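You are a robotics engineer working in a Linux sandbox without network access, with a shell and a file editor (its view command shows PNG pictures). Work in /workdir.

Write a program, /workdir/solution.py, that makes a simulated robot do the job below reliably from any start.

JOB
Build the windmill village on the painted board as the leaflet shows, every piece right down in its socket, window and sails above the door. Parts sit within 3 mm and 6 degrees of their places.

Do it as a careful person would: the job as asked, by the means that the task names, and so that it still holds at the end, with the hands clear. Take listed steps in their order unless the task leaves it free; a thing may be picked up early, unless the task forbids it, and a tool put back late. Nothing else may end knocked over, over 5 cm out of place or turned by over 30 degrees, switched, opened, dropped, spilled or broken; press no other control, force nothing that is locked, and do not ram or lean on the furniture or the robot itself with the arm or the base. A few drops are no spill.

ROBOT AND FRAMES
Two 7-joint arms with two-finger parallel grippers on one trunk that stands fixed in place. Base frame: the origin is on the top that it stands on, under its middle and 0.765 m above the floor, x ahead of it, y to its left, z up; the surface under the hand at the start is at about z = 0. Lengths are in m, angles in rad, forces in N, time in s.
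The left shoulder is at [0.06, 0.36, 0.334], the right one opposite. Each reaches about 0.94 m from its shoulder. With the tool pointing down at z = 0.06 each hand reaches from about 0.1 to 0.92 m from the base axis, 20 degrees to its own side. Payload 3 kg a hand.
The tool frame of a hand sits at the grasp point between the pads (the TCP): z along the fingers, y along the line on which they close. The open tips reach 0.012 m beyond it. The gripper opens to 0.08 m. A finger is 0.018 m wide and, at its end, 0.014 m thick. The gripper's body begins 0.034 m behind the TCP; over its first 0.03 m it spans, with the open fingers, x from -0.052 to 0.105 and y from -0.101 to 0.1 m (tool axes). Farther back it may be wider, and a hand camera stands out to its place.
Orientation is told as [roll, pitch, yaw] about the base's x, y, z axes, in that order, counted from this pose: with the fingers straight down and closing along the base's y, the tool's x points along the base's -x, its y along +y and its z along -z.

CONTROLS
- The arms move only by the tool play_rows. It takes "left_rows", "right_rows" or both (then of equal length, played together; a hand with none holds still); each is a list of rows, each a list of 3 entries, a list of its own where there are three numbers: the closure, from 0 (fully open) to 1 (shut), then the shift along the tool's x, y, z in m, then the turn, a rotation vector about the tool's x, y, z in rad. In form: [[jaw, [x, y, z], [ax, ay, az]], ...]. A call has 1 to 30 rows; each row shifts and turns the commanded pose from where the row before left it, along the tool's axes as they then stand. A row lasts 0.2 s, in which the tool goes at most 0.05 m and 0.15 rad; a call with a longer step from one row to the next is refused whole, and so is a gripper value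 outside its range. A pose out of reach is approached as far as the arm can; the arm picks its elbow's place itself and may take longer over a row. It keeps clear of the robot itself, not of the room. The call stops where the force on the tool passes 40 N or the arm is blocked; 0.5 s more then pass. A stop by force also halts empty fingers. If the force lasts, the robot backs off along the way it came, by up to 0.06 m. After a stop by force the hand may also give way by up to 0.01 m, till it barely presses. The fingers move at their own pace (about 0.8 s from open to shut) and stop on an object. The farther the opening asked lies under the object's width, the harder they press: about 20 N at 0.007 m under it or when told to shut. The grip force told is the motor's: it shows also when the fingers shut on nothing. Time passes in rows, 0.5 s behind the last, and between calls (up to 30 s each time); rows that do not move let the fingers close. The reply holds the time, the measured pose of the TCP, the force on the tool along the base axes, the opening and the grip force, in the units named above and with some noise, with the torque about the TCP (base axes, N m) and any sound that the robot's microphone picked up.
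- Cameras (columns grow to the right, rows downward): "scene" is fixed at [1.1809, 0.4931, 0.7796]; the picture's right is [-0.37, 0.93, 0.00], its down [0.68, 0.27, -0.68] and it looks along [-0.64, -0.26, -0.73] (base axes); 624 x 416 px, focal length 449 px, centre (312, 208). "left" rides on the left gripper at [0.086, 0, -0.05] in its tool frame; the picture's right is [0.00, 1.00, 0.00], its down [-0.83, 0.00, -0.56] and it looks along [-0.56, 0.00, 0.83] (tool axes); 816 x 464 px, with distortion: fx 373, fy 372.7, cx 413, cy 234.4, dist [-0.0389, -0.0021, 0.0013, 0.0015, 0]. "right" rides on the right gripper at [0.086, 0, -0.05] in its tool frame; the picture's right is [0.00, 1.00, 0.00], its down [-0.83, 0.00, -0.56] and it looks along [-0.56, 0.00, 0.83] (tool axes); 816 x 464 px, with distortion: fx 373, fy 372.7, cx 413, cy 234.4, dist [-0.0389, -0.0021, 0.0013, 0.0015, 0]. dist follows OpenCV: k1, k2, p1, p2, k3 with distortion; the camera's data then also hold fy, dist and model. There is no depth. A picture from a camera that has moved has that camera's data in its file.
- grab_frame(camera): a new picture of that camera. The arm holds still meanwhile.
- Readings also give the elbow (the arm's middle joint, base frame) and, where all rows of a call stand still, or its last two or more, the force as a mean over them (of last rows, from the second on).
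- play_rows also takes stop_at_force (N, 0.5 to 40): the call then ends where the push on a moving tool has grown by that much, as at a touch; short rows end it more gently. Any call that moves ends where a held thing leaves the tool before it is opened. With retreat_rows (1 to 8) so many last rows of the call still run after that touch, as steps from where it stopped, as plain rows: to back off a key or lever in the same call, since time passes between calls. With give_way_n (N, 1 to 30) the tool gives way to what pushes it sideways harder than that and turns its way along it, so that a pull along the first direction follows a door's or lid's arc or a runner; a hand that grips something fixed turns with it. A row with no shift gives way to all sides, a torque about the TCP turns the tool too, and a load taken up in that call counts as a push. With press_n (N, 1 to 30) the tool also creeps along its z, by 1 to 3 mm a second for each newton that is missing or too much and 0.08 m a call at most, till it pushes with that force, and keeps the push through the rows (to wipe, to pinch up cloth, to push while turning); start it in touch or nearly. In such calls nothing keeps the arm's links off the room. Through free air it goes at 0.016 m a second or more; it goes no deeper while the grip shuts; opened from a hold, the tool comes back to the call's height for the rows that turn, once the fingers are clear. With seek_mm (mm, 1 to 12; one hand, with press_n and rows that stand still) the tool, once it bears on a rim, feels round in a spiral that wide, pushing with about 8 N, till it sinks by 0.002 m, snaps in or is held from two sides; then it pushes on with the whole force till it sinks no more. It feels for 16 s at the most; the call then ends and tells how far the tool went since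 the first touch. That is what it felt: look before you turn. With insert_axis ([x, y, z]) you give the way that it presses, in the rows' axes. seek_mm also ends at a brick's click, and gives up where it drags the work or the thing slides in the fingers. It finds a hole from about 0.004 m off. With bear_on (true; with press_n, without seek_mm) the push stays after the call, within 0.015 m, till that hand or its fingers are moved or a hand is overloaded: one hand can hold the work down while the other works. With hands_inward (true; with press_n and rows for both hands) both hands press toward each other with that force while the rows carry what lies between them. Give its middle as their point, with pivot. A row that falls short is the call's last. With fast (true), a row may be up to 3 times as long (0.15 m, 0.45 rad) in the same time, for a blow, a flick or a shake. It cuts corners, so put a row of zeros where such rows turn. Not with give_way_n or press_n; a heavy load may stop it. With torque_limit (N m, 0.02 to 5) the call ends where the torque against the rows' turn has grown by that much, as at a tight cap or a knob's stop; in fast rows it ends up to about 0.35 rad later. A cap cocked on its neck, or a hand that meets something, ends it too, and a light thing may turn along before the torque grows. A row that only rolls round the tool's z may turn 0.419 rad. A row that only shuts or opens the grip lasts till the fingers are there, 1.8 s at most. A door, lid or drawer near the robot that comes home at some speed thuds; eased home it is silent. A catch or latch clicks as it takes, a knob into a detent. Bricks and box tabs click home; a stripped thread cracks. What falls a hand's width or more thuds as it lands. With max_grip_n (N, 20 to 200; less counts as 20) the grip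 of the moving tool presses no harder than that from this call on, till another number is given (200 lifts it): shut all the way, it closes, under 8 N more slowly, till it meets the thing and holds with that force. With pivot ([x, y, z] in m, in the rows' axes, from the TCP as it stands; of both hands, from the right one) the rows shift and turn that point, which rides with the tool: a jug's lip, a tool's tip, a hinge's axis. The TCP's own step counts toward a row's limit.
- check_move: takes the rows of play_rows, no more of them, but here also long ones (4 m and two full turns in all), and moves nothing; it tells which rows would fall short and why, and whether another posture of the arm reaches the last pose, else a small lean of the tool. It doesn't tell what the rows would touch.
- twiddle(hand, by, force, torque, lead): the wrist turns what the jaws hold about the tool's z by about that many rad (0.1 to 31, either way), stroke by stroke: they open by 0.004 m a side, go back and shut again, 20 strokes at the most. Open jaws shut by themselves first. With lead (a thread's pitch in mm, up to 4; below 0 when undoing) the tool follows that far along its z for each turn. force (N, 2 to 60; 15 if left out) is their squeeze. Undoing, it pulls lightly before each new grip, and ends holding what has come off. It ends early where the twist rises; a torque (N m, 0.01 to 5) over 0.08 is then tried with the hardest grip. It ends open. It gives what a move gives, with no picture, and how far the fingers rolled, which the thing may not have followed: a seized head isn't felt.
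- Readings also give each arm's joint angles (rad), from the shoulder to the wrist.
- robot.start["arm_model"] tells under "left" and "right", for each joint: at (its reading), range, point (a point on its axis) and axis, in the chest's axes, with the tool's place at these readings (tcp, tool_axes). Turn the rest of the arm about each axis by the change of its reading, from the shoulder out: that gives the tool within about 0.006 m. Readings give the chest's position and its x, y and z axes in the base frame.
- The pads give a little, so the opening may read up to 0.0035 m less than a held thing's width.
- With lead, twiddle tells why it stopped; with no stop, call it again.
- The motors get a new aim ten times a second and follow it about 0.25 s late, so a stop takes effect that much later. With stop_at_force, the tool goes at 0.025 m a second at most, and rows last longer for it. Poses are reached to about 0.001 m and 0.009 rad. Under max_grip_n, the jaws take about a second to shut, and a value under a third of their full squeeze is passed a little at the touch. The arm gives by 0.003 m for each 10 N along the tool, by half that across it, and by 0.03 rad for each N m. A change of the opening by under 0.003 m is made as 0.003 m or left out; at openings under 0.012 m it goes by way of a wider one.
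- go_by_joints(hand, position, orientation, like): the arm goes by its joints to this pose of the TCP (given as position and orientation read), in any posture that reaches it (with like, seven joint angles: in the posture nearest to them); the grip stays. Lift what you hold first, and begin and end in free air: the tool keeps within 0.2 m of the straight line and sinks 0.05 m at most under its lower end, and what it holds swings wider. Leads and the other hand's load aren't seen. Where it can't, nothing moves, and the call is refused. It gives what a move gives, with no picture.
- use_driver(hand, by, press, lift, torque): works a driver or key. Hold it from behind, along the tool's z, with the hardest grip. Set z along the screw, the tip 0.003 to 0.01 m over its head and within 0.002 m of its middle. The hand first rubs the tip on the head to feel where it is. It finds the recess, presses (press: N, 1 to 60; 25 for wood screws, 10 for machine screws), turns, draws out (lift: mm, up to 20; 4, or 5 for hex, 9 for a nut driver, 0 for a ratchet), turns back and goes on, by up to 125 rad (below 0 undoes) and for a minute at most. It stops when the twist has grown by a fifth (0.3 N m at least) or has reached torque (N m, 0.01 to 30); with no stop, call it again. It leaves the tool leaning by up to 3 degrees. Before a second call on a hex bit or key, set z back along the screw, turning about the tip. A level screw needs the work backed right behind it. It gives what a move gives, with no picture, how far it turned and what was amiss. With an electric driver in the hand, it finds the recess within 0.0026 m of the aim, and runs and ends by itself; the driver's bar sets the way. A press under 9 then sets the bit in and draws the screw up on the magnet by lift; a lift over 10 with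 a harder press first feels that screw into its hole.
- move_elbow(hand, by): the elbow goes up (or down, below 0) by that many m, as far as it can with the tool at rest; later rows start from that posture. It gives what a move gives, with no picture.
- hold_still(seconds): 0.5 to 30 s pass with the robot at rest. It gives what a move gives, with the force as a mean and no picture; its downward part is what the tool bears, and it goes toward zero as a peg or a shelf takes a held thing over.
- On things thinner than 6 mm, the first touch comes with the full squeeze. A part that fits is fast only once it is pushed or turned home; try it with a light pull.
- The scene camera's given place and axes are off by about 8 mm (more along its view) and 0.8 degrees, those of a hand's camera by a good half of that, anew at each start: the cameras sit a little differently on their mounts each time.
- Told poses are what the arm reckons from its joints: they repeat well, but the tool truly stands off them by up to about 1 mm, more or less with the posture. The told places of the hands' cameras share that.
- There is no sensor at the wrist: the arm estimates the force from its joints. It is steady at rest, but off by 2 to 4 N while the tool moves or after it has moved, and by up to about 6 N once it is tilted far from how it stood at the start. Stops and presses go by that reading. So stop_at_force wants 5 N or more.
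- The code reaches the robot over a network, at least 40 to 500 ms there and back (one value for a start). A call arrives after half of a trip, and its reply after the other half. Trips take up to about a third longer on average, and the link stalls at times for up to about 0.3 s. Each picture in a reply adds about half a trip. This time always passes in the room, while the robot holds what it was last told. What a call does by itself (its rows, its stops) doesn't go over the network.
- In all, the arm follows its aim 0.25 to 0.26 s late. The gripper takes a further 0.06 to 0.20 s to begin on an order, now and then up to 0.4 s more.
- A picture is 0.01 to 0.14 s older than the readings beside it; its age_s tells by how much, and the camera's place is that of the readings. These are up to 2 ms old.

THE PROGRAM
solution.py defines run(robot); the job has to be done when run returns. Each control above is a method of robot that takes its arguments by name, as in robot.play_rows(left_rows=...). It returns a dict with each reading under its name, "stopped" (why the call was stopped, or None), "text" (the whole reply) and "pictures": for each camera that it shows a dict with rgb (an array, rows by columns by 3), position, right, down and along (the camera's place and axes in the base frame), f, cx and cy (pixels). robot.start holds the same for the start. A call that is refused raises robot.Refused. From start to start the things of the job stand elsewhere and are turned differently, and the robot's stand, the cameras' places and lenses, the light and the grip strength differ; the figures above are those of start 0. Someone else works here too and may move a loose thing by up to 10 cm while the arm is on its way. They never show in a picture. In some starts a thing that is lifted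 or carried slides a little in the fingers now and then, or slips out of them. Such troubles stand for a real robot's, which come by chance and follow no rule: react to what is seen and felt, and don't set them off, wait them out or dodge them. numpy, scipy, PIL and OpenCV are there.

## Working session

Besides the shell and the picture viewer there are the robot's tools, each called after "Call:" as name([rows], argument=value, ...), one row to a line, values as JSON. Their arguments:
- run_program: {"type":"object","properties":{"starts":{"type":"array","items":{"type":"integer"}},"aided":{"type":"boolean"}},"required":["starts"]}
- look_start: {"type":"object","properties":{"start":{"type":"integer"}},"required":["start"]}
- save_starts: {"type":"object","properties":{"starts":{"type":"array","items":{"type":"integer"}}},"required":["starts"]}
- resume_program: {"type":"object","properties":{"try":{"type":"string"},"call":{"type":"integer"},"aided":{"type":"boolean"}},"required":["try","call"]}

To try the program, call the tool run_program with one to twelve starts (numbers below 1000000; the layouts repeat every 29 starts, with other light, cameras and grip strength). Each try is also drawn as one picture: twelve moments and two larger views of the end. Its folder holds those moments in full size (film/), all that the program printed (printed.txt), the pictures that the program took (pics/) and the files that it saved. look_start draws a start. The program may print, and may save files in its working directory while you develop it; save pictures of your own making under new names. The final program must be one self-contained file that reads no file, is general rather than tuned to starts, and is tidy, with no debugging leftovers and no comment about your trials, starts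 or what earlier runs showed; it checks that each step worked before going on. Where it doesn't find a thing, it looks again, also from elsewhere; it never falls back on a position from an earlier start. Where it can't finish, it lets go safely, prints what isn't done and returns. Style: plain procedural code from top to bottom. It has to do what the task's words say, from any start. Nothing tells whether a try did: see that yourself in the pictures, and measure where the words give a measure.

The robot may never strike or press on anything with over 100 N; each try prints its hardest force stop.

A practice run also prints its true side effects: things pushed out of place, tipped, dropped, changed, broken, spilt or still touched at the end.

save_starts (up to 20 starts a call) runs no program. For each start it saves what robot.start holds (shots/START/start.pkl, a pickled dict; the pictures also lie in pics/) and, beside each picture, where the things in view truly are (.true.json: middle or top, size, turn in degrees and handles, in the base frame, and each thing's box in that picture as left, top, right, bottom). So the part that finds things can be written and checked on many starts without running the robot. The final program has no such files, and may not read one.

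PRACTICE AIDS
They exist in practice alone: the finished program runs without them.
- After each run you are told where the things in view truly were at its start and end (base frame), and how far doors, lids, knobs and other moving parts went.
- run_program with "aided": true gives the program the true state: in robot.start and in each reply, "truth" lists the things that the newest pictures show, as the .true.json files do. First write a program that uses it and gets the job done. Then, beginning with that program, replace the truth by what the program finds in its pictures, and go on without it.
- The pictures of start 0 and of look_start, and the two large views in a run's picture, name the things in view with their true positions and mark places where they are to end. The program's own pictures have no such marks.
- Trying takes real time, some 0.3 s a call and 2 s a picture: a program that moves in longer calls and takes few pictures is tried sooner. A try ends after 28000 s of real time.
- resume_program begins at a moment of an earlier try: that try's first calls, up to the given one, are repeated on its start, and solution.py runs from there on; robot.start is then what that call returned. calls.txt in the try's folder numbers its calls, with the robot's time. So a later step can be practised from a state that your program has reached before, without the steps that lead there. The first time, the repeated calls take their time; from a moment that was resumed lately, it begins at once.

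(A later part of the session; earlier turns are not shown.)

```bash
cd /workdir; grep -E "STOP|FAILED|NO PLAN|SOUND|GAVE" runs/060*/log.txt | cut -c1-220; cat dev/hooks.py
```

```text
runs/060_start8703/log.txt: 634 c356    STOP play_rows stopped in row 5 (left hand): the held thing left the tool; the commanded pose is now the measured one [775.1 371.9  71.9]
runs/060_start8703/log.txt: 636 c357   INSERT FAILED
runs/060_start8705/log.txt: 856 c504    STOP play_rows stopped in row 5 (left hand): the held thing left the tool; the commanded pose is now the measured one [855.1 169.7  61. ]
runs/060_start8705/log.txt: 861 c508   LAY FAILED
runs/060_start8705/log.txt:1698 c1089    STOP go_by_joints stopped (left hand): the held thing left the tool; the commanded pose is now the measured one [262.2 410.3  74.4]
runs/060_start8705/log.txt:1698 c1089   TRAVEL FAILED
runs/060_start8705/log.txt:1698 c1089   LAY FAILED
runs/060_start8720/log.txt: 726 c433    SOUND play_rows thud
runs/060_start8722/log.txt:2785 c971 GAVE UP stone bridge
runs/060_start8728/log.txt: 559 c303    STOP go_by_joints stopped (left hand): the held thing left the tool; the commanded pose is now the measured one [795.4 291.7 106.4]
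runs/060_start8728/log.txt: 559 c303   TRAVEL FAILED
runs/060_start8728/log.txt: 559 c303   INSERT FAILED
runs/060_start8728/log.txt: 923 c580    STOP play_rows stopped in row 5 (left hand): the held thing left the tool; the commanded pose is now the measured one [559.3 379.5  54.8]
runs/060_start8728/log.txt: 930 c586   INSERT FAILED


# ======== DEV HOOKS (not in final)
import time as _time, pickle as _pickle, os as _os, traceback as _tb
np.set_printoptions(precision=1,suppress=True,linewidth=200)
_t0=_time.time(); _S={'n':0,'ov':0,'job':None}
_OPT.update(_OPT.get('per',{}).get(int((_os.getcwd()+'start-1').split('start')[1].split('/')[0] or -1) if 'start' in _os.getcwd() else -1,{}))
class _Done(BaseException): pass
class _Skip(BaseException): pass
def _log(*a):
    with open('log.txt','a') as f: print('%4d c%d'%(_time.time()-_t0,_S['n']),*a,file=f)
def _six(T): return ' '.join('%.1f'%v for v in np.r_[T[:3,3]*1000,turn_of(T)/DEG])
def _tilt(T): return round(np.arccos(np.clip(T[2,2],-1,1))/DEG)
class _Robot:
    def __init__(s,r): s._r=r; s.start=r.start; s.Refused=r.Refused
    def __getattr__(s,n):
        f=getattr(s._r,n)
        def g(**k):
            try: out=f(**k)
            except s.Refused as e: _log('   REFUSED',n,str(e)[:30],*([joints_of(_S['job'],k['hand']).round(2).tolist(),np.round(k['like'],2).tolist()] if 'like' in k and _S['job'] else [])); raise
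            if n=='go_by_joints' and _S['job']:
                q0,q1,q2=joints_of(_S['job'],k['hand']),np.array(k['like']),np.array(out[k['hand']+'_joint angles'])
                with open('swings.txt','a') as f_: print(_S['n'],int(k['hand']=='right'),*np.r_[q0,q1,q2,out['time_s']-_S['job']['reading']['time_s']].round(3),file=f_)
                if abs(q1-q2).max()>.3: _log('   ASTRAY',q0.round(2).tolist(),q1.round(2).tolist(),q2.round(2).tolist())
            if n!='check_move': _S['n']+=1
            elif 'no clear' in out['text']: _S['noclear']=_S.get('noclear',0)+1
            if out.get('stopped'):
                h=k.get('hand') or ('left' if 'left_rows' in k else 'right')
                j=_S['job'];hd=j and j['held']; _S['hard']=_S.get('hard',0)+(n=='go_by_joints' and 'left the' not in out['stopped'])
                if j and 'changed by as' not in out['stopped']: _pickle.dump({k:v for k,v in j.items() if k not in('robot','kit')},open('stop%d.pkl'%_S['n'],'wb'))
                d=inv(seat_of(j,hd['name']))@tool_pose({'reading':out},h)@hd['pose'] if hd else None
                _log('   touch' if 'changed by as' in out['stopped'] else '   STOP '+n+' '+out['stopped'][:120],d[:3,3]*1000 if hd and norm(d[:3,3])<.04 else np.array(out[h+'_position'])*1000)
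            for key in out:
                if 'sound' in key or 'heard' in key: _log('   SOUND',n,out[key])
            return out
        return g
def _overlay(view,shape,T,text,size=300):
    c,d=project(view,carry(T,shape['middle'])); r=shape['radius']*1.15*view['lens'][0,0]/d;k=size/(2*r)
    A=np.array([[k,0,size/2-k*c[0]],[0,k,size/2-k*c[1]]])
    if view['pose'][2,1]>0: A=np.array([[-1,0,size],[0,-1,size]])@np.vstack([A,[0,0,1]])
    im=cv2.warpAffine(np.ascontiguousarray(view['image'][:,:,::-1]),A,(size,size),flags=cv2.INTER_CUBIC)
    rims,b=outline(view,shape,T,[],250)
    for p in project(view,carry(T,rims[:,0]))[0]@A[:,:2].T+A[:,2]: cv2.circle(im,(int(p[0]*16),int(p[1]*16)),12,(0,255,0),-1,cv2.LINE_AA,4)
    for cc,t in (((0,0,0),3),((255,255,255),1)): cv2.putText(im,text,(3,14),0,.45,cc,t)
    return im
def _wrap(name,after,before=None):
    f=globals()[name]
    def g(*a,**k):
        b=before(*a,**k) if before else None
        r=f(*a,**k)
        try: after(r,b,*a,**k)
        except Exception: _log('hook error',name,_tb.format_exc()[-300:])
        return r
    globals()[name]=g
def _keep(kind,name,shape,T,views,score):
    _os.makedirs('ov',exist_ok=True)
    for i,v in enumerate(views): cv2.imwrite('ov/%04d_%d_%s_%s.jpg'%(_S['n'],i,kind,name.replace(' ','')),_overlay(v,shape,T,'c%d %s %.2f'%(_S['n'],kind,score)))
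    small=[dict(v,image=cv2.imencode('.jpg',v['image'],[1,97])[1],fingers=[t for _,t in v['fingers']]) for v in views]
    _pickle.dump((name,T,small,dict(_S['job']['poses']),_S['job']['board']),open('ov/%04d_%s_%s.pkl'%(_S['n'],kind,name.replace(' ','')),'wb'))
def _a(r,b,shape,views,prior,*a): _S['prev']=_S.get('fit'); _S['fit']=(r[0],r[1],views,prior)
_wrap('best_fit',_a)
def _a(r,b,job,hand,name):
    T,s,views,_=_S['fit']; _keep('look',name,job['kit'][name],T,views,s); e=seat_error(job,name)
    _log(' look',hand[0],name,r,'%.2f'%s,len(views),'mid',carry(T,job['kit'][name]['middle'])*1000,'tilt',_tilt(T),'UNMARKED'*(name in job['unmarked']),'err %.1f %.1f %.1f'%(e[0]/MM,e[1]/MM,e[2]/DEG) if e[0]<.02 else '')
_wrap('look_closely',_a)
def _a(r,b,job,view,*a):
    h=job['held']; _keep('held',h['name'],job['kit'][h['name']],view['tool']@h['pose'],[view],_S['prev'][1])
    d=h['pose']@inv(b)
    if not r or norm(d[:3,3])>_OPT.get('quiet',1)*.001 or norm(turn_of(d))>_OPT.get('quiet',1)*1.2*DEG:
        _log('   held',r,'%.2f %.2f'%(_S['prev'][1],_S['fit'][1]) if _S['fit'][2][0] is view else 'skin','d',_six(d),'w %.1f'%(job['reading'][h['hand']+'_width']*1000))
_wrap('see_held',_a,lambda job,view,*a:job['held']['pose'].copy())
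def _a(r,b,job,view):
    d=inv(b)@job['board']
    if not r or norm(d[:3,3])>.0015: _log('   board',r,_six(d))
_wrap('follow_board',_a,lambda job,view:job['board'])
def _a(r,b,job,hand,name,*a):
    if not r:
        _pickle.dump({k:v for k,v in job.items() if k not in('robot','kit')},open('noplan%d.pkl'%_S['n'],'wb')); return _log('  NO PLAN',hand,name)
    sh=job['kit'][name];G=sh['grasps'][r['grasp']];T=seat_of(job,r['socket'])@r['spin'] if r['socket'] else r['pose']
    _log('  plan',hand[0],(r['socket'] and r['socket']+' STANDUP'*bool(r['leaning'])) or 'rest %s t%d'%(T[:2,3]*1000,_tilt(T)),'w',round(sh['widths'][r['grasp']]*1000),'at',G[:3,3]*1000,'tilts',180-_tilt(job['poses'][name]@G),180-_tilt(T@G))
_wrap('plan_move',_a)
def _a(r,b,job,hand,name,*a):
    if len(job['failed'])>b or _S.get('noclear'): _log('  approach',bool(r),'refused',len(job['failed'])-b,'no-clear',_S.pop('noclear',0))
_wrap('approach',_a,lambda job,*a:len(job['failed']))
_wrap('take_hold',lambda r,b,job,hand,*a: r or _log('  PICK FAILED fit %.2f'%_S['fit'][1],'grip',_S.get('grip')),lambda *a:_S.pop('grip',0))
def _a(r,b,job,hand,target,*a,**k):
    if not r and not job['reading']['stopped']: _log('   SHORT',_six(inv(target)@tool_pose(job,hand)),job['reading']['text'][-160:].replace(chr(10),' ') if 'short' in job['reading']['text'] else '')
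_wrap('glide',_a)
def _a(r,b,job,hand,opening,**k):
    if opening==0: _S['grip']=r
_wrap('set_jaws',_a)
_wrap('insert',lambda r,b,*a: r or _log('  INSERT FAILED'))
_wrap('lay_down',lambda r,b,*a: r or _log('  LAY FAILED'))
_wrap('travel',lambda r,b,*a: r or _log('  TRAVEL FAILED'))
_wrap('find_board',lambda r,b,*a: _log('  FIND BOARD',r))
def _b(job,way):
    h=job['held']; d=inv(seat_of(job,h['name']))@tool_pose(job,h['hand'])@h['pose']
    if norm(d[:3,3])<.03: _log('   release at',_six(d))
    if _OPT.get('press') and norm(d[:3,3])<.03:
        job['reading']=job['robot'].play_rows(**{h['hand']+'_rows':[[1,[0,0,0],[0,0,0]]]*10},press_n=18,insert_axis=(-way@job['aim'][h['hand']][:3,:3]).tolist())
        _log('   pressed',job['reading']['text'][-200:].replace(chr(10),' ') if 'click' in job['reading']['text'] else '');see_held(job,snap(job,h['hand']))
        _log('   after press',_six(inv(seat_of(job,h['name']))@tool_pose(job,h['hand'])@h['pose']))
_wrap('let_go',lambda *a:0,_b)
_wrap('calibrate',lambda r,b,job,hand: _log('calibrate',hand,r,r and _six(job['mount'][hand]),'board',_six(job['board'])))
def _a(r,b,job,scans,names):
    _log('recognise',len(scans),'scans; missing',[n for n in names if n not in job['poses']])
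    if len(names)>3 or any(n not in job['poses'] for n in names): _pickle.dump(({k:v for k,v in job.items() if k not in('robot','kit')},[(v,c.astype(np.float32)) for v,c in scans]),open('scan%d.pkl'%_S['n'],'wb'))
_wrap('recognise',_a)
def _b(job,name):
    if name not in job['seated']: _pickle.dump({k:v for k,v in job.items() if k not in('robot','kit')},open('job%d.pkl'%_S['n'],'wb'))
    _log('==',name); _S['t']=_time.time()
    if name==_OPT.get('until'): raise _Done()
_wrap('set_piece',lambda *a:0,_b)
_sp=set_piece; _S['skipped']=[]
def set_piece(job,name):
    if name in _S['skipped']: return True
    if name not in _OPT.get('only',[name]): _S['skipped'].append(name); return True
    try: r=(job['kit'][name]['on'] not in _S['skipped']) and _sp(job,name)
    except _Skip: r=False
    if not r:
        _log('GAVE UP',name); print('GAVE UP',name)
        _S['skipped'].append(name)
    return True
def _b(*a):
    if _time.time()-_S.get('t',_t0)>_OPT.get('limit',900)+400*(not a[0]['seated']) and not a[0]['held']: _log('TIME LIMIT'); raise _Skip()
_wrap('snap',lambda *a:0,_b)
_begin=begin
def begin(robot):
    if 'job' in _OPT:
        job=_pickle.load(open(_OPT['job'],'rb')); job.update(robot=robot,kit=build_kit()); job.setdefault('lost',{}); job.setdefault('moves',0); job.setdefault('bumps',[]); job.setdefault('tight',False); job.setdefault('unseen',np.zeros((0,3))); job['seated']=set(job['seated']); _S['n']=int(_OPT['job'].split('job')[-1][:-4])
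    else: job=_begin(robot)
    _S['job']=job
    return job
_run=run
def run(robot):
    try: _run(_Robot(robot))
    except _Done: pass
    except Exception: _log(_tb.format_exc()); raise
    _log('end')
def _a(r,b,prior,T):
    if abs(prior['spread'][2]-.0025)<1e-9 and abs(prior['spread'][0]-.0003)<1e-9 and _S.get('fit') and _S['fit'][0] is T: _log('   roof %.1f score %.2f'%(r[2]*1000,_S['fit'][1]))
_wrap('departure',_a)
def _a(r,b,views,planes,*a,**k):
    if _OPT.get('sweeps'):
        _S['sw']=_S.get('sw',0)+1; _pickle.dump(([dict(v,fingers=[t for _,t in v['fingers']]) for v in views],r.astype(np.float32)),open('sweep%d.pkl'%_S['sw'],'wb'))
_wrap('sweep',_a)
def _b(*a):
    if _time.time()-_t0>_OPT.get('total',3600): _log('TOTAL LIMIT'); raise _Done()
    if _S.get('hard',0)>_OPT.get('hard',2): _log('TOO MANY STOPS'); raise _Done()
_wrap('snap',lambda *a:0,_b); _wrap('travel',lambda *a:0,_b)


def _a(r,b,points): _log('tall',len(points),len(r)); np.save('tall.npy',points.astype(np.float32))
_wrap('of_large_bodies',_a)
if _OPT.get('exp'): exec(open('/workdir/dev/'+_OPT['exp']).read())
```

```bash
cd /workdir && cat src/k_work.py
```

```text
# ---------------------------------------------------------------- looking closely

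GLIMPSED, SEEN, SURE = 0.52, 0.62, 0.74  # scores of a fit


def neighbours(job, name, point):
    """The board and the other pieces that may hide something near a point."""
    return [(BOARD_BULK, job["board"])] + [(job["kit"][other], T) for other, T in job["poses"].items()
                                           if other != name and norm(T[:3, 3] - point) < 0.2]


def move_board(job, board):
    """Takes a new pose of the board, and with it of all that stands on it."""
    for name, T in job["poses"].items():
        if (abs(carry(inv(job["board"]), T[:3, 3])[:2]) < BOARD_HALF * MM).all():
            job["poses"][name] = board @ inv(job["board"]) @ T
    job["board"] = board


def follow_board(job, view):
    seen = board_seen(job, view)
    if seen is not None:
        move_board(job, seen)
    return seen is not None


def tied_to_board(job, view):
    """The view with its pose taken from the board's paint, where that shows."""
    seen = board_seen(job, view)
    if seen is None:
        return view
    change = job["board"] @ inv(seen)
    return dict(view, pose=change @ view["pose"], tool=change @ view["tool"],
                fingers=[(shape, change @ T) for shape, T in view["fingers"]])


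def find_board(job, hand):
    """Looks at the whole board from above, in case that it has been moved."""
    for distance in (0.28, 0.38):
        cameras = camera_poses(job["board"][:3, 3], bearings((60, 75, 90)), (distance,))
        if bring_camera(job, hand, cameras, 8 * (1 + cameras[:, 2, 2]), surroundings(job)):
            view = snap(job, hand)
            if follow_board(job, view):
                return True
            seen = board_seen(dict(job, board=spot_board(view, job["board"][:3, 3], 0.3)[0]), view, 30)
            if seen is not None:
                move_board(job, seen)
                return follow_board(job, view)
    return False


def view_from_new_side(job, hand, name, views):
    """One more close view of a piece, from a side that these views leave out; or None."""
    shape, T = job["kit"][name], job["poses"][name]
    middle = carry(T, shape["middle"])
    near = 0.11 + 1.2 * shape["radius"]
    ways = np.array(bearings((35, 50, 65), 30))
    costs = 1.5 * abs(ways[:, 2] + 0.7)
    overlap = 0 if name in job["unmarked"] else 0.45
    for view in views:
        costs += 4 * np.maximum(0, ways @ unit(middle - view["pose"][:3, 3]) - overlap)
    if shape["mark"] and not views:
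        costs -= ways @ T[:3, 1]
    for other in neighbours(job, name, middle):
        costs += [4 * hidden_by(*other, middle - near * way, carry(T, shape["points"][:30])).mean() for way in ways]
    cameras = camera_poses(middle, ways, (near, near + 0.05, near + 0.12), range(0, 360, 45))
    costs = np.repeat(costs, len(cameras) // len(ways)) + 12 * norm(cameras[:, :3, 3] - middle, axis=1)
    if not bring_camera(job, hand, cameras, 3 * costs, surroundings(job)):
        return None
    view = snap(job, hand)
    return tied_to_board(job, view) if (abs(carry(inv(job["board"]), middle)[:2]) < BOARD_HALF * MM).all() else view


def level_ground(job, name):
    """Takes the grain out of the heights round a piece, as its lowest point tells what it rests on."""
    shape, T, clutter = job["kit"][name], job["poses"][name], job["clutter"]
    ground = max(0, carry(T, shape["hull"])[:, 2].min())
    near = norm(clutter[:, :2] - carry(T, shape["middle"])[:2], axis=1) < shape["radius"] + 0.04
    clutter[near & (abs(clutter[:, 2] - ground - 1.25 * MM) < 1.25 * MM), 2] = ground


def measure(job, name, views):
    """A piece's pose in these views, allowing that it has leaned over or spun on its peg: (pose, score)."""
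    shape, was = job["kit"][name], job["poses"][name]
    others = neighbours(job, name, was[:3, 3])
    spins = name == "sail cross"
    guesses = [was @ turn(way) for way in lathe([(9 * DEG, 0)], 8) if shape["tippy"]]
    guesses += [was @ turn(Z * a * DEG) for a in range(-40, 41, 10) if spins]
    prior = belief(was, was @ shift(shape["middle"]), 3, (6, 6, 25 if spins else 6))
    T = best_fit(shape, views, prior, others, job["chance"], 8 * len(views) - 8, guesses)[0]
    if shape["mark"] and name not in job["seated"]:
        T, clarity = face_mark(shape, T, views, others)
        (job["unmarked"].discard if clarity > 0.2 else job["unmarked"].add)(name)
    prior = belief(T, T, 1.5, (2, 2, 5)) if shape["mark"] else loose_belief(shape, T, 2, 3)
    moved = best_fit(shape, views, prior, others, job["chance"], 4)
    if name not in job["seated"]:
        return moved
    still = best_fit(shape, views, loose_belief(shape, was, 0.5, 0.7), others, job["chance"], 2)
    built_over = rider_on(job, name) not in (None, "sail cross")
    return moved if moved[1] > still[1] + (0.1 if built_over else 0.03) else still


def rooted(job, name, T):
    """A tree's pose with its peg in the socket, if it stands there: the crown's place tells the lean best."""
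    crown = job["kit"][name]["points"].mean(0)
    seat = seat_of(job, name)
    top = carry(inv(seat) @ T, crown)
    if norm(top[:2]) > 0.2 * crown[2] or abs(top[2] - crown[2]) > 3 * MM or T[2, 2] < 0.95:
        return T
    lean = inv(turned_up(seat[:3, :3] @ unit(top))) @ turned_up(T[:3, 2])
    return shift(carry(T, crown)) @ lean @ pose(T[:3, :3]) @ shift(-crown)


def note_pose(job, name, T):
    """Takes a new pose of a piece, and with it of those that it carries."""
    rider = rider_on(job, name)
    if rider:
        note_pose(job, rider, T @ inv(job["poses"][name]) @ job["poses"][rider])
    job["poses"][name] = T


def look_closely(job, hand, name):
    """Measures a piece's pose from two sides, or from more while in doubt.

    Gives False if it is not there, and None if this hand can't get to look."""
    views, score = [], 0
    for _ in range(5):
        view = view_from_new_side(job, hand, name, views)
        if view is None:
            break
        views.append(view)
        if len(views) < 2:
            continue
        T, score = measure(job, name, views)
        if score > SEEN:
            note_pose(job, name, rooted(job, name, T) if name in TREES else T)
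            level_ground(job, name)
            job["refuted"][name].clear()
        if (score > SURE or len(views) > 2) and (score < SEEN or name not in job["unmarked"]):
            break
    return bool(score > SEEN) if len(views) > 1 else None


def seat_error(job, name):
    """How far a piece is from its seat: (sideways, along the socket, angle)."""
    shape = job["kit"][name]
    off = inv(seat_of(job, name)) @ job["poses"][name]
    angle = min(norm(turn_of(off @ spin)) for spin in spins_of(shape))
    return norm(off[:2, 3]), off[2, 3], np.arccos(min(1, off[2, 2])) if shape["alike"] == ROUND else angle


def sits_well(job, name):
    """Whether a piece is in its place, with more to spare when it has just been set. The sails droop on their axle."""
    aside, proud, angle = seat_error(job, name)
    limit = 5 if name in job["seated"] or name == "sail cross" else 3.5
    return aside < 2.5 * MM and abs(proud) < 2 * MM and angle < limit * DEG


# ---------------------------------------------------------------- picking up and setting down

TOUCH = 7
OVERSHOOT = 6 * MM
TRIES = 20


def see_held(job, view, askew=False):
    """Measures how the piece sits in the fingers, as it may have slid, or turned while they closed askew."""
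    held = job["held"]
    shape, T = job["kit"][held["name"]], view["tool"] @ held["pose"]
    sliding = belief(T, view["tool"], (4, 0.7, 4), (3, 8, 4))
    for before in held["seen"] if shape["ragged"] else ():
        followed = follow_skin(shape, *before, view, sliding)
        if followed is not None:
            held.update(pose=inv(view["tool"]) @ followed, seen=held["seen"][:2] + [(followed, view)])
            return True
    others = neighbours(job, held["name"], T[:3, 3])
    still = best_fit(shape, [view], belief(T, view["tool"], 0.5, 1.5), others, job["chance"], 1)
    slid = best_fit(shape, [view], sliding, others, job["chance"], 12)
    if askew or slid[1] < SEEN:
        swinging = belief(T, view["tool"], (7, 1, 7), 15 if askew else (5, 22, 8))
        swung = best_fit(shape, [view], swinging, others, job["chance"], 40)
        slid = swung if swung[1] > slid[1] + 0.06 else slid
    T, score = slid if slid[1] > still[1] + 0.04 else still
    held["pose"] = inv(view["tool"]) @ T
    return score > GLIMPSED


def back_off(job, hand, way):
    glide(job, hand, shift(0.035 * way) @ job["aim"][hand], 0.008)


def approach(job, hand, name, seating):
    """Plans a piece's next move and brings the open hand over its grip. Gives the plan, or None."""
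    shape, room = job["kit"][name], surroundings(job)
    for _ in range(6):
        plan = plan_move(job, hand, name, seating)
        if plan is None:
            break
        tool = job["poses"][name] @ shape["grasps"][plan["grasp"]]
        set_jaws(job, hand, roomy_opening(surroundings(job, name), tool, shape["widths"][plan["grasp"]]))
        if travel(job, hand, plan["joints"], room) and "fall short" not in verdict_on(job, hand, tool):
            return plan
        job["failed"].append(tool)
    return None


def take_hold(job, hand, name, grasp, way):
    """Comes in against that way and grips a piece, after a last look that it still lies there."""
    shape, wide = job["kit"][name], job["opening"][hand]
    hold, width = shape["grasps"][grasp], shape["widths"][grasp]
    others = neighbours(job, name, job["poses"][name][:3, 3])
    prior = loose_belief(shape, job["poses"][name], 0.7, 0.3)
    T, score = best_fit(shape, [snap(job, hand)], prior, others, job["chance"], 3)
    if score < GLIMPSED:
        return False
    glide(job, hand, shift(way * (way @ (job["aim"][hand] - T @ hold)[:3, 3])) @ T @ hold)
    if glide(job, hand, T @ hold, 0.005, stop_at_force=TOUCH + 2) and settle(job, hand, T @ hold):
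        view = snap(job, hand)
        T = fit_edges(shape, T, [view], loose_belief(shape, T, 0.5, 0.2), others, (5, 3))[0]
        gripped = set_jaws(job, hand, 0)
        if max(1.5 * MM, width - (20 if shape["askew"][grasp] else 6) * MM) < gripped < width + 6 * MM:
            turned = T @ hold @ inv(shape["grips"][grasp])
            job["held"] = {"hand": hand, "name": name, "pose": inv(tool_pose(job, hand)) @ turned, "width": gripped,
                           "seen": [(T, view)]}
            del job["poses"][name]
            return True
        set_jaws(job, hand, max(wide, gripped + PLAY))
    job["failed"].append(T @ hold)
    back_off(job, hand, way)
    return False


def let_go(job, way):
    """Opens the jaws as far as there is room and draws the hand back."""
    held = job["held"]
    tool = tool_pose(job, held["hand"])
    wide = roomy_opening(surroundings(job), tool, held["width"] + MM)
    job["poses"][held["name"]] = tool @ held["pose"]
    if not holding(job):
        lose(job, held["name"], tool @ held["pose"])
    job["held"] = None
    set_jaws(job, held["hand"], wide)
    back_off(job, held["hand"], way)


def carry_over(job, goal, way):
    """Brings the held piece to free air over a goal, allowing that it has turned a little in the fingers."""
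    hand, room = job["held"]["hand"], surroundings(job)
    for lean in (0, 2 * DEG, -2 * DEG):
        tool = goal @ inv(job["held"]["pose"]) @ turn(Y * lean)
        joints = hover_posture(job, hand, tool, way, room, carried_points(job, hand))
        if joints is not None:
            return travel(job, hand, joints, room) and holding(job)
    return False


def lay_down(job, goal):
    """Lowers the held piece onto the table till it touches."""
    held = job["held"]
    hand, name = held["hand"], held["name"]
    if not carry_over(job, goal, Z):
        return False
    tool = goal @ inv(held["pose"])
    see_held(job, snap(job, hand))
    tool = shift(-Z * carry(tool @ held["pose"], job["kit"][name]["hull"])[:, 2].min()) @ tool
    if glide(job, hand, shift(Z * 4 * MM) @ tool, 0.005, stop_at_force=TOUCH + 2):
        glide(job, hand, shift(-Z * MM) @ tool, 0.001, stop_at_force=TOUCH)
    let_go(job, Z)
    if name in job["poses"]:
        job["poses"][name] = settled(job["kit"][name], job["poses"][name])
    return True


def put_down_here(job):
    """Lowers the held piece till it rests on whatever is under it."""
    hand = job["held"]["hand"]
    if holding(job):
        glide(job, hand, shift(-Z * job["aim"][hand][2, 3]) @ job["aim"][hand], 0.003, stop_at_force=TOUCH)
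    let_go(job, Z)


def line_up(job, plan, offset):
    """Steers the held piece by sight to an offset from its seat."""
    held = job["held"]
    hand = held["hand"]
    for _ in range(4):
        target = seat_of(job, plan["socket"]) @ shift(offset) @ plan["spin"] @ inv(held["pose"])
        change = inv(tool_pose(job, hand) @ held["pose"]) @ target @ held["pose"]
        if norm(change[:3, 3]) < 0.5 * MM and norm(turn_of(change)) < 0.8 * DEG:
            break
        if norm(change[:3, 3]) > 5 * MM and not glide(job, hand, target, 0.005, stop_at_force=TOUCH + 2):
            return False
        settle(job, hand, target)
        view = snap(job, hand)
        follow_board(job, view)
        if not holding(job) or not see_held(job, view):
            return False
    return True


def way_left(job, seat):
    """How far the held piece still has to go along its socket."""
    return (tool_pose(job, job["held"]["hand"]) @ job["held"]["pose"] - seat)[:3, 3] @ seat[:3, 2]


def advance(job, seat, left):
    """Moves the held piece along its socket till so much way is left or it touches, and takes a picture."""
    hand = job["held"]["hand"]
    glide(job, hand, shift(seat[:3, 2] * (left - way_left(job, seat))) @ job["aim"][hand], 0.0012, stop_at_force=TOUCH)
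    return snap(job, hand)


def lower_in(job, seat):
    """Lowers the held piece till it touches; False if that is on the socket's rim.

    Once the well roof stands, which a jolt may tip, pieces stop just short of the socket's floor."""
    see_held(job, advance(job, seat, 2 * MM if "well roof" in job["seated"] else -OVERSHOOT))
    return way_left(job, seat) < job["kit"][job["held"]["name"]]["depth"] - 3.5 * MM


def slide_in(job, seat):
    """Slides the sails' axle in. The mill would tip before any force is felt, so its roof is watched instead."""
    held = job["held"]
    shape = job["kit"][held["name"]]

    def roof_at(left, prior):
        view = tied_to_board(job, advance(job, seat, left))
        sails = (shape, view["tool"] @ held["pose"])
        return best_fit(job["kit"][shape["on"]], [view], prior, [sails], job["chance"], 6)[0]

    roof = job["poses"][shape["on"]]
    yielding = belief(roof, seat, (0.3, 0.3, 2.5), 0.3)
    for left in np.array([0.85, 0.65, 0.4, 0.2]) * shape["depth"]:
        if departure(yielding, roof_at(left, yielding))[2] < -2 * MM:
            nudged = belief(roof, roof, (0.7, 0.7, 0.1), (0.1, 0.1, 3))
            job["poses"][shape["on"]] = roof_at(shape["depth"] + 2 * MM, nudged)
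            return False
    advance(job, seat, 0)
    return True


def bring_to_socket(job, plan):
    """Brings the held piece over its socket; False if it has slid so that the hand would not fit there."""
    held = job["held"]
    hand = held["hand"]
    for again in (False, True, True):
        seat = seat_of(job, plan["socket"]) @ plan["spin"]
        expected = seat @ inv(held["pose"])
        if not carry_over(job, seat, seat[:3, 2]):
            return False
        view = snap(job, hand)
        if not see_held(job, view) or not (follow_board(job, view) or again or find_board(job, hand)):
            return False
        tool = seat_of(job, plan["socket"]) @ plan["spin"] @ inv(held["pose"])
        if norm((tool - expected)[:3, 3]) < 6 * MM and norm((view["tool"] - tool_pose(job, hand))[:3, 3]) < 2 * MM:
            points = np.vstack([HAND_FINE, both_fingers(FINGER_FINE, np.float64(held["width"] + LEAST_PLAY))])
            return above(surroundings(job)["fine"], 0, carry(tool, points)).min() > -2 * MM
    return False


def insert(job, plan):
    """Sets the held piece into its socket, trying a little to each side if it lands on the rim.

    A top-heavy piece is let go just clear of the socket's walls and floor, as it tips when it is under strain."""
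    hand, shape = job["held"]["hand"], job["kit"][job["held"]["name"]]
    if not bring_to_socket(job, plan):
        return False
    way = seat_of(job, plan["socket"])[:3, 2]
    for aside in np.vstack([np.zeros((2, 3)), lathe([(1.5 * MM, 0)], 4), lathe([(2.8 * MM, 0)], 6)]):
        if not line_up(job, plan, aside + Z * (shape["depth"] + 4 * MM)):
            break
        seat = seat_of(job, plan["socket"])
        if (lower_in if way[2] > 0.9 else slide_in)(job, seat):
            if shape["tippy"] and way[2] > 0.9:
                line_up(job, plan, aside + Z * (way_left(job, seat) + 1.6 * MM))
            let_go(job, way)
            return True
        glide(job, hand, shift(way * 6 * MM) @ job["aim"][hand], 0.003)
    back_off(job, hand, way)
    return False


def stand_up(job, plan, T):
    """Turns the held piece, which leans in its socket at that pose, upright about its foot."""
    hand, seat = job["held"]["hand"], seat_of(job, plan["socket"])
    upright = shift(Z * ((T - seat)[2, 3] + 0.3 * MM)) @ seat @ plan["spin"]
    settle(job, hand, upright @ inv(T) @ tool_pose(job, hand))
    let_go(job, Z)


def move_piece(job, hand, name, plan):
    """Carries out a plan. A piece that can't be set down as planned is laid aside; one that slips out is sought."""
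    shape, came_from = job["kit"][name], job["poses"][name]
    tool = came_from @ shape["grasps"][plan["grasp"]]
    way = way_out(job, name, tool)
    job["moves"] += 1
    if not take_hold(job, hand, name, plan["grasp"], way):
        return
    if plan["leaning"]:
        stand_up(job, plan, came_from)
        return
    see_held(job, snap(job, hand), shape["askew"][plan["grasp"]])
    back_off(job, hand, way)
    if insert(job, plan) if plan["socket"] else lay_down(job, plan["pose"]):
        return
    job["failed"].append(tool)
    held = job["held"]
    if holding(job):
        aside = next(resting_plans(job, hand, name, inv(held["pose"])[None], [held["width"]], np.zeros(1)), None)
        if (aside and lay_down(job, aside["pose"])) or lay_down(job, came_from):
            return
    put_down_here(job)


def make_move(job, hand, name, seating=True):
    """Moves a piece toward its seat, or first lays aside the uppermost one on it; False if there is no way."""
    rider = rider_on(job, name)
    if rider:
        return look_closely(job, hand, rider) and make_move(job, hand, rider, False)
    plan = approach(job, hand, name, seating)
    if plan:
        job["seated"].discard(name)
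        move_piece(job, hand, name, plan)
    return bool(plan)


def set_piece(job, name):
    """Looks, moves and looks again till a piece is seen to sit in its place.

    A first look that differs from what was known is checked before anything is moved."""
    for attempt in range(TRIES + 1):
        if name not in job["poses"] and not search(job, name):
            return False
        was, place, stretch = job["poses"][name], middle_of(job, name), 0.9 if attempt else 0.75
        board = job["board"][:3, 3]
        hands = sorted(HANDS, key=lambda hand: reach_to(hand, board) + 5 * max(stretch, reach_to(hand, place)))
        looks = (look_closely(job, hand, name) for hand in hands if make_ready(job, hand))
        if not next((there for there in looks if there is not None), False):
            job["refuted"][name].append(job["poses"][name])
            lose(job, name, job["poses"][name])
        elif sits_well(job, name):
            job["seated"].add(name)
            return True
        elif attempt == 0 and name in job["seated"]:
            note_pose(job, name, was)
        elif attempt == 0 and norm(middle_of(job, name) - place) > 8 * MM:
            lose(job, name, job["poses"][name])
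        elif attempt < TRIES and not any(make_ready(job, hand) and make_move(job, hand, name) for hand in hands):
            survey_round(job, place)
    return False


# ---------------------------------------------------------------- the job

def lift_hands(job):
    """Lifts the hands and draws the right one in; from its outer side it comes high over what may stand between."""
    glide(job, "left", shift(Z * (0.38 - job["aim"]["left"][2, 3])) @ job["aim"]["left"])
    (x, y, _), turned = job["aim"]["right"][:3, 3], joints_of(job, "right")[0]
    if y < SHOULDER["right"][1] - 0.15:
        swing(job, "right", np.r_[turned, RAISED[1:]])
        swing(job, "right", np.r_[0.15, RAISED[1:]])
    else:
        glide(job, "right", pose(FINGERS_DOWN, (x, max(y, -0.25), 0.38)))
    glide(job, "right", pose(FINGERS_DOWN, SHOULDER["right"] + (0.26, 0.15, 0.1)))


def begin(robot):
    """All that is known of the job, as the first readings and the scene camera tell it."""
    job = {"robot": robot, "reading": robot.start, "chance": np.random.default_rng(0), "kit": build_kit(),
           "working": None, "held": None, "opening": dict.fromkeys(HANDS, OPEN), "mount": {}, "gain": {},
           "poses": {}, "lost": {}, "seated": set(), "unmarked": set(),
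           "moves": 0, "bumps": [], "failed": [], "tight": False,
           "clutter": np.zeros((0, 3)), "tall": np.zeros((0, 3)), "hanging": np.zeros((0, 3))}
    job["refuted"] = {name: [] for name in job["kit"]}
    job["aim"] = {hand: tool_pose(job, hand) for hand in HANDS}
    job["camera"] = {hand: inv(job["aim"][hand]) @ view_of(robot.start["pictures"][hand])["pose"] for hand in HANDS}
    job["board"] = spot_board(view_of(robot.start["pictures"]["scene"]), (0.55, 0), 0.55)[0]
    round_board = box(np.arange(-0.55, 0.55, 0.01), np.arange(-0.4, 0.1, 0.01), (0,))
    job["unseen"] = carry(job["board"], round_board) * (1, 1, 0)
    return job


def build(job):
    """Sets the pieces in order, then checks them all till a round needs no move. Gives those that are not done."""
    for _ in range(4):
        moves, undone = job["moves"], []
        for name, shape in job["kit"].items():
            waits = undone and (name not in job["seated"] or shape["on"] in undone)
            if waits or not set_piece(job, name):
                undone.append(name)
        if job["moves"] == moves:
            break
    return undone


def run(robot):
    job = begin(robot)
    try:
        lift_hands(job)
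        look_around(job, "left")
        undone = build(job)
    except (robot.Refused, cv2.error, np.linalg.LinAlgError) as trouble:
        print("Can't go on:", trouble)
        undone = [name for name in job["kit"] if name not in job["seated"]]
        if job["held"]:
            put_down_here(job)
    for hand in HANDS:
        park(job, hand)
    print("Not done: " + ", ".join(undone) if undone else "The village is built.")
```

```bash
cd /workdir && grep -n "==" runs/060_start8722/log.txt | head -14; awk '/== stone bridge/{f=1} f{print} /GAVE UP/{exit}' runs/060_start8722/log.txt | cut -c1-200; grep -n recognise runs/060_start8722/log.txt; ls runs/060_start8722
```

```text
2: 108 c78 == tower foot
10: 495 c281 == tower top
16: 550 c321 == mill roof
22: 615 c363 == tall cypress
28: 705 c428 == short cypress
36: 843 c533 == olive tree
42: 921 c600 == sail cross
51:1009 c667 == stone well
57:1063 c707 == well roof
63:1163 c779 == stone bridge
83:2785 c971 == donkey
90:2893 c1055 == tower foot
92:2902 c1062 == tower top
94:2914 c1070 == mill roof
1163 c779 == stone bridge
1174 c786  look l stone bridge True 0.78 2 mid [176.6 299.3  21.3] tilt 9  
1399 c786   plan l rest [519.2 393.3] t0 w 24 at [19.  0. 20.] tilts 13 22
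1475 c826  look l stone bridge True 0.78 2 mid [520.1 394.   16.9] tilt 0  
1674 c826   plan l rest [579.2 423.3] t0 w 24 at [ 0.  0. 25.] tilts 7 7
1717 c855  look l stone bridge True 0.79 2 mid [579.4 423.   16.2] tilt 1  
1913 c855   plan l rest [519.2 393.3] t0 w 24 at [ 0.  0. 25.] tilts 1 0
1953 c876    touch [519.3 393.3  26. ]
1963 c884  look l stone bridge True 0.78 2 mid [518.7 392.7  16.6] tilt 0  
2139 c884   plan l rest [519.2 393.3] t0 w 24 at [ 0.  0. 25.] tilts 7 8
2173 c903    touch [519.1 393.4  26.5]
2182 c911  look l stone bridge True 0.80 2 mid [518.8 393.2  16.7] tilt 1  
2339 c911   plan l rest [519.2 393.3] t0 w 24 at [ 0.  0. 25.] tilts 7 7
2368 c926    held True 0.71 0.78 d -0.7 -0.7 0.6 -0.1 2.5 -0.1 w 23.4
2387 c940  look l stone bridge True 0.81 2 mid [518.9 393.7  16.3] tilt 1  
2548 c940   plan l rest [519.2 393.3] t0 w 24 at [ 0.  0. 25.] tilts 8 7
2599 c969  look l stone bridge True 0.77 2 mid [518.8 393.1  16.4] tilt 0  
2769 c969   plan l rest [519.2 393.3] t0 w 24 at [ 0.  0. 25.] tilts 7 7
2785 c971 TIME LIMIT
2785 c971 GAVE UP stone bridge
4: 413 c239 recognise 9 scans; missing []
calls.txt
film
film.png
job281.pkl
job321.pkl
job363.pkl
job428.pkl
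job533.pkl
job600.pkl
job667.pkl
job707.pkl
job779.pkl
job78.pkl
job971.pkl
log.txt
ov
pics
printed.txt
scan239.pkl
solution.py
swings.txt
tall.npy
```

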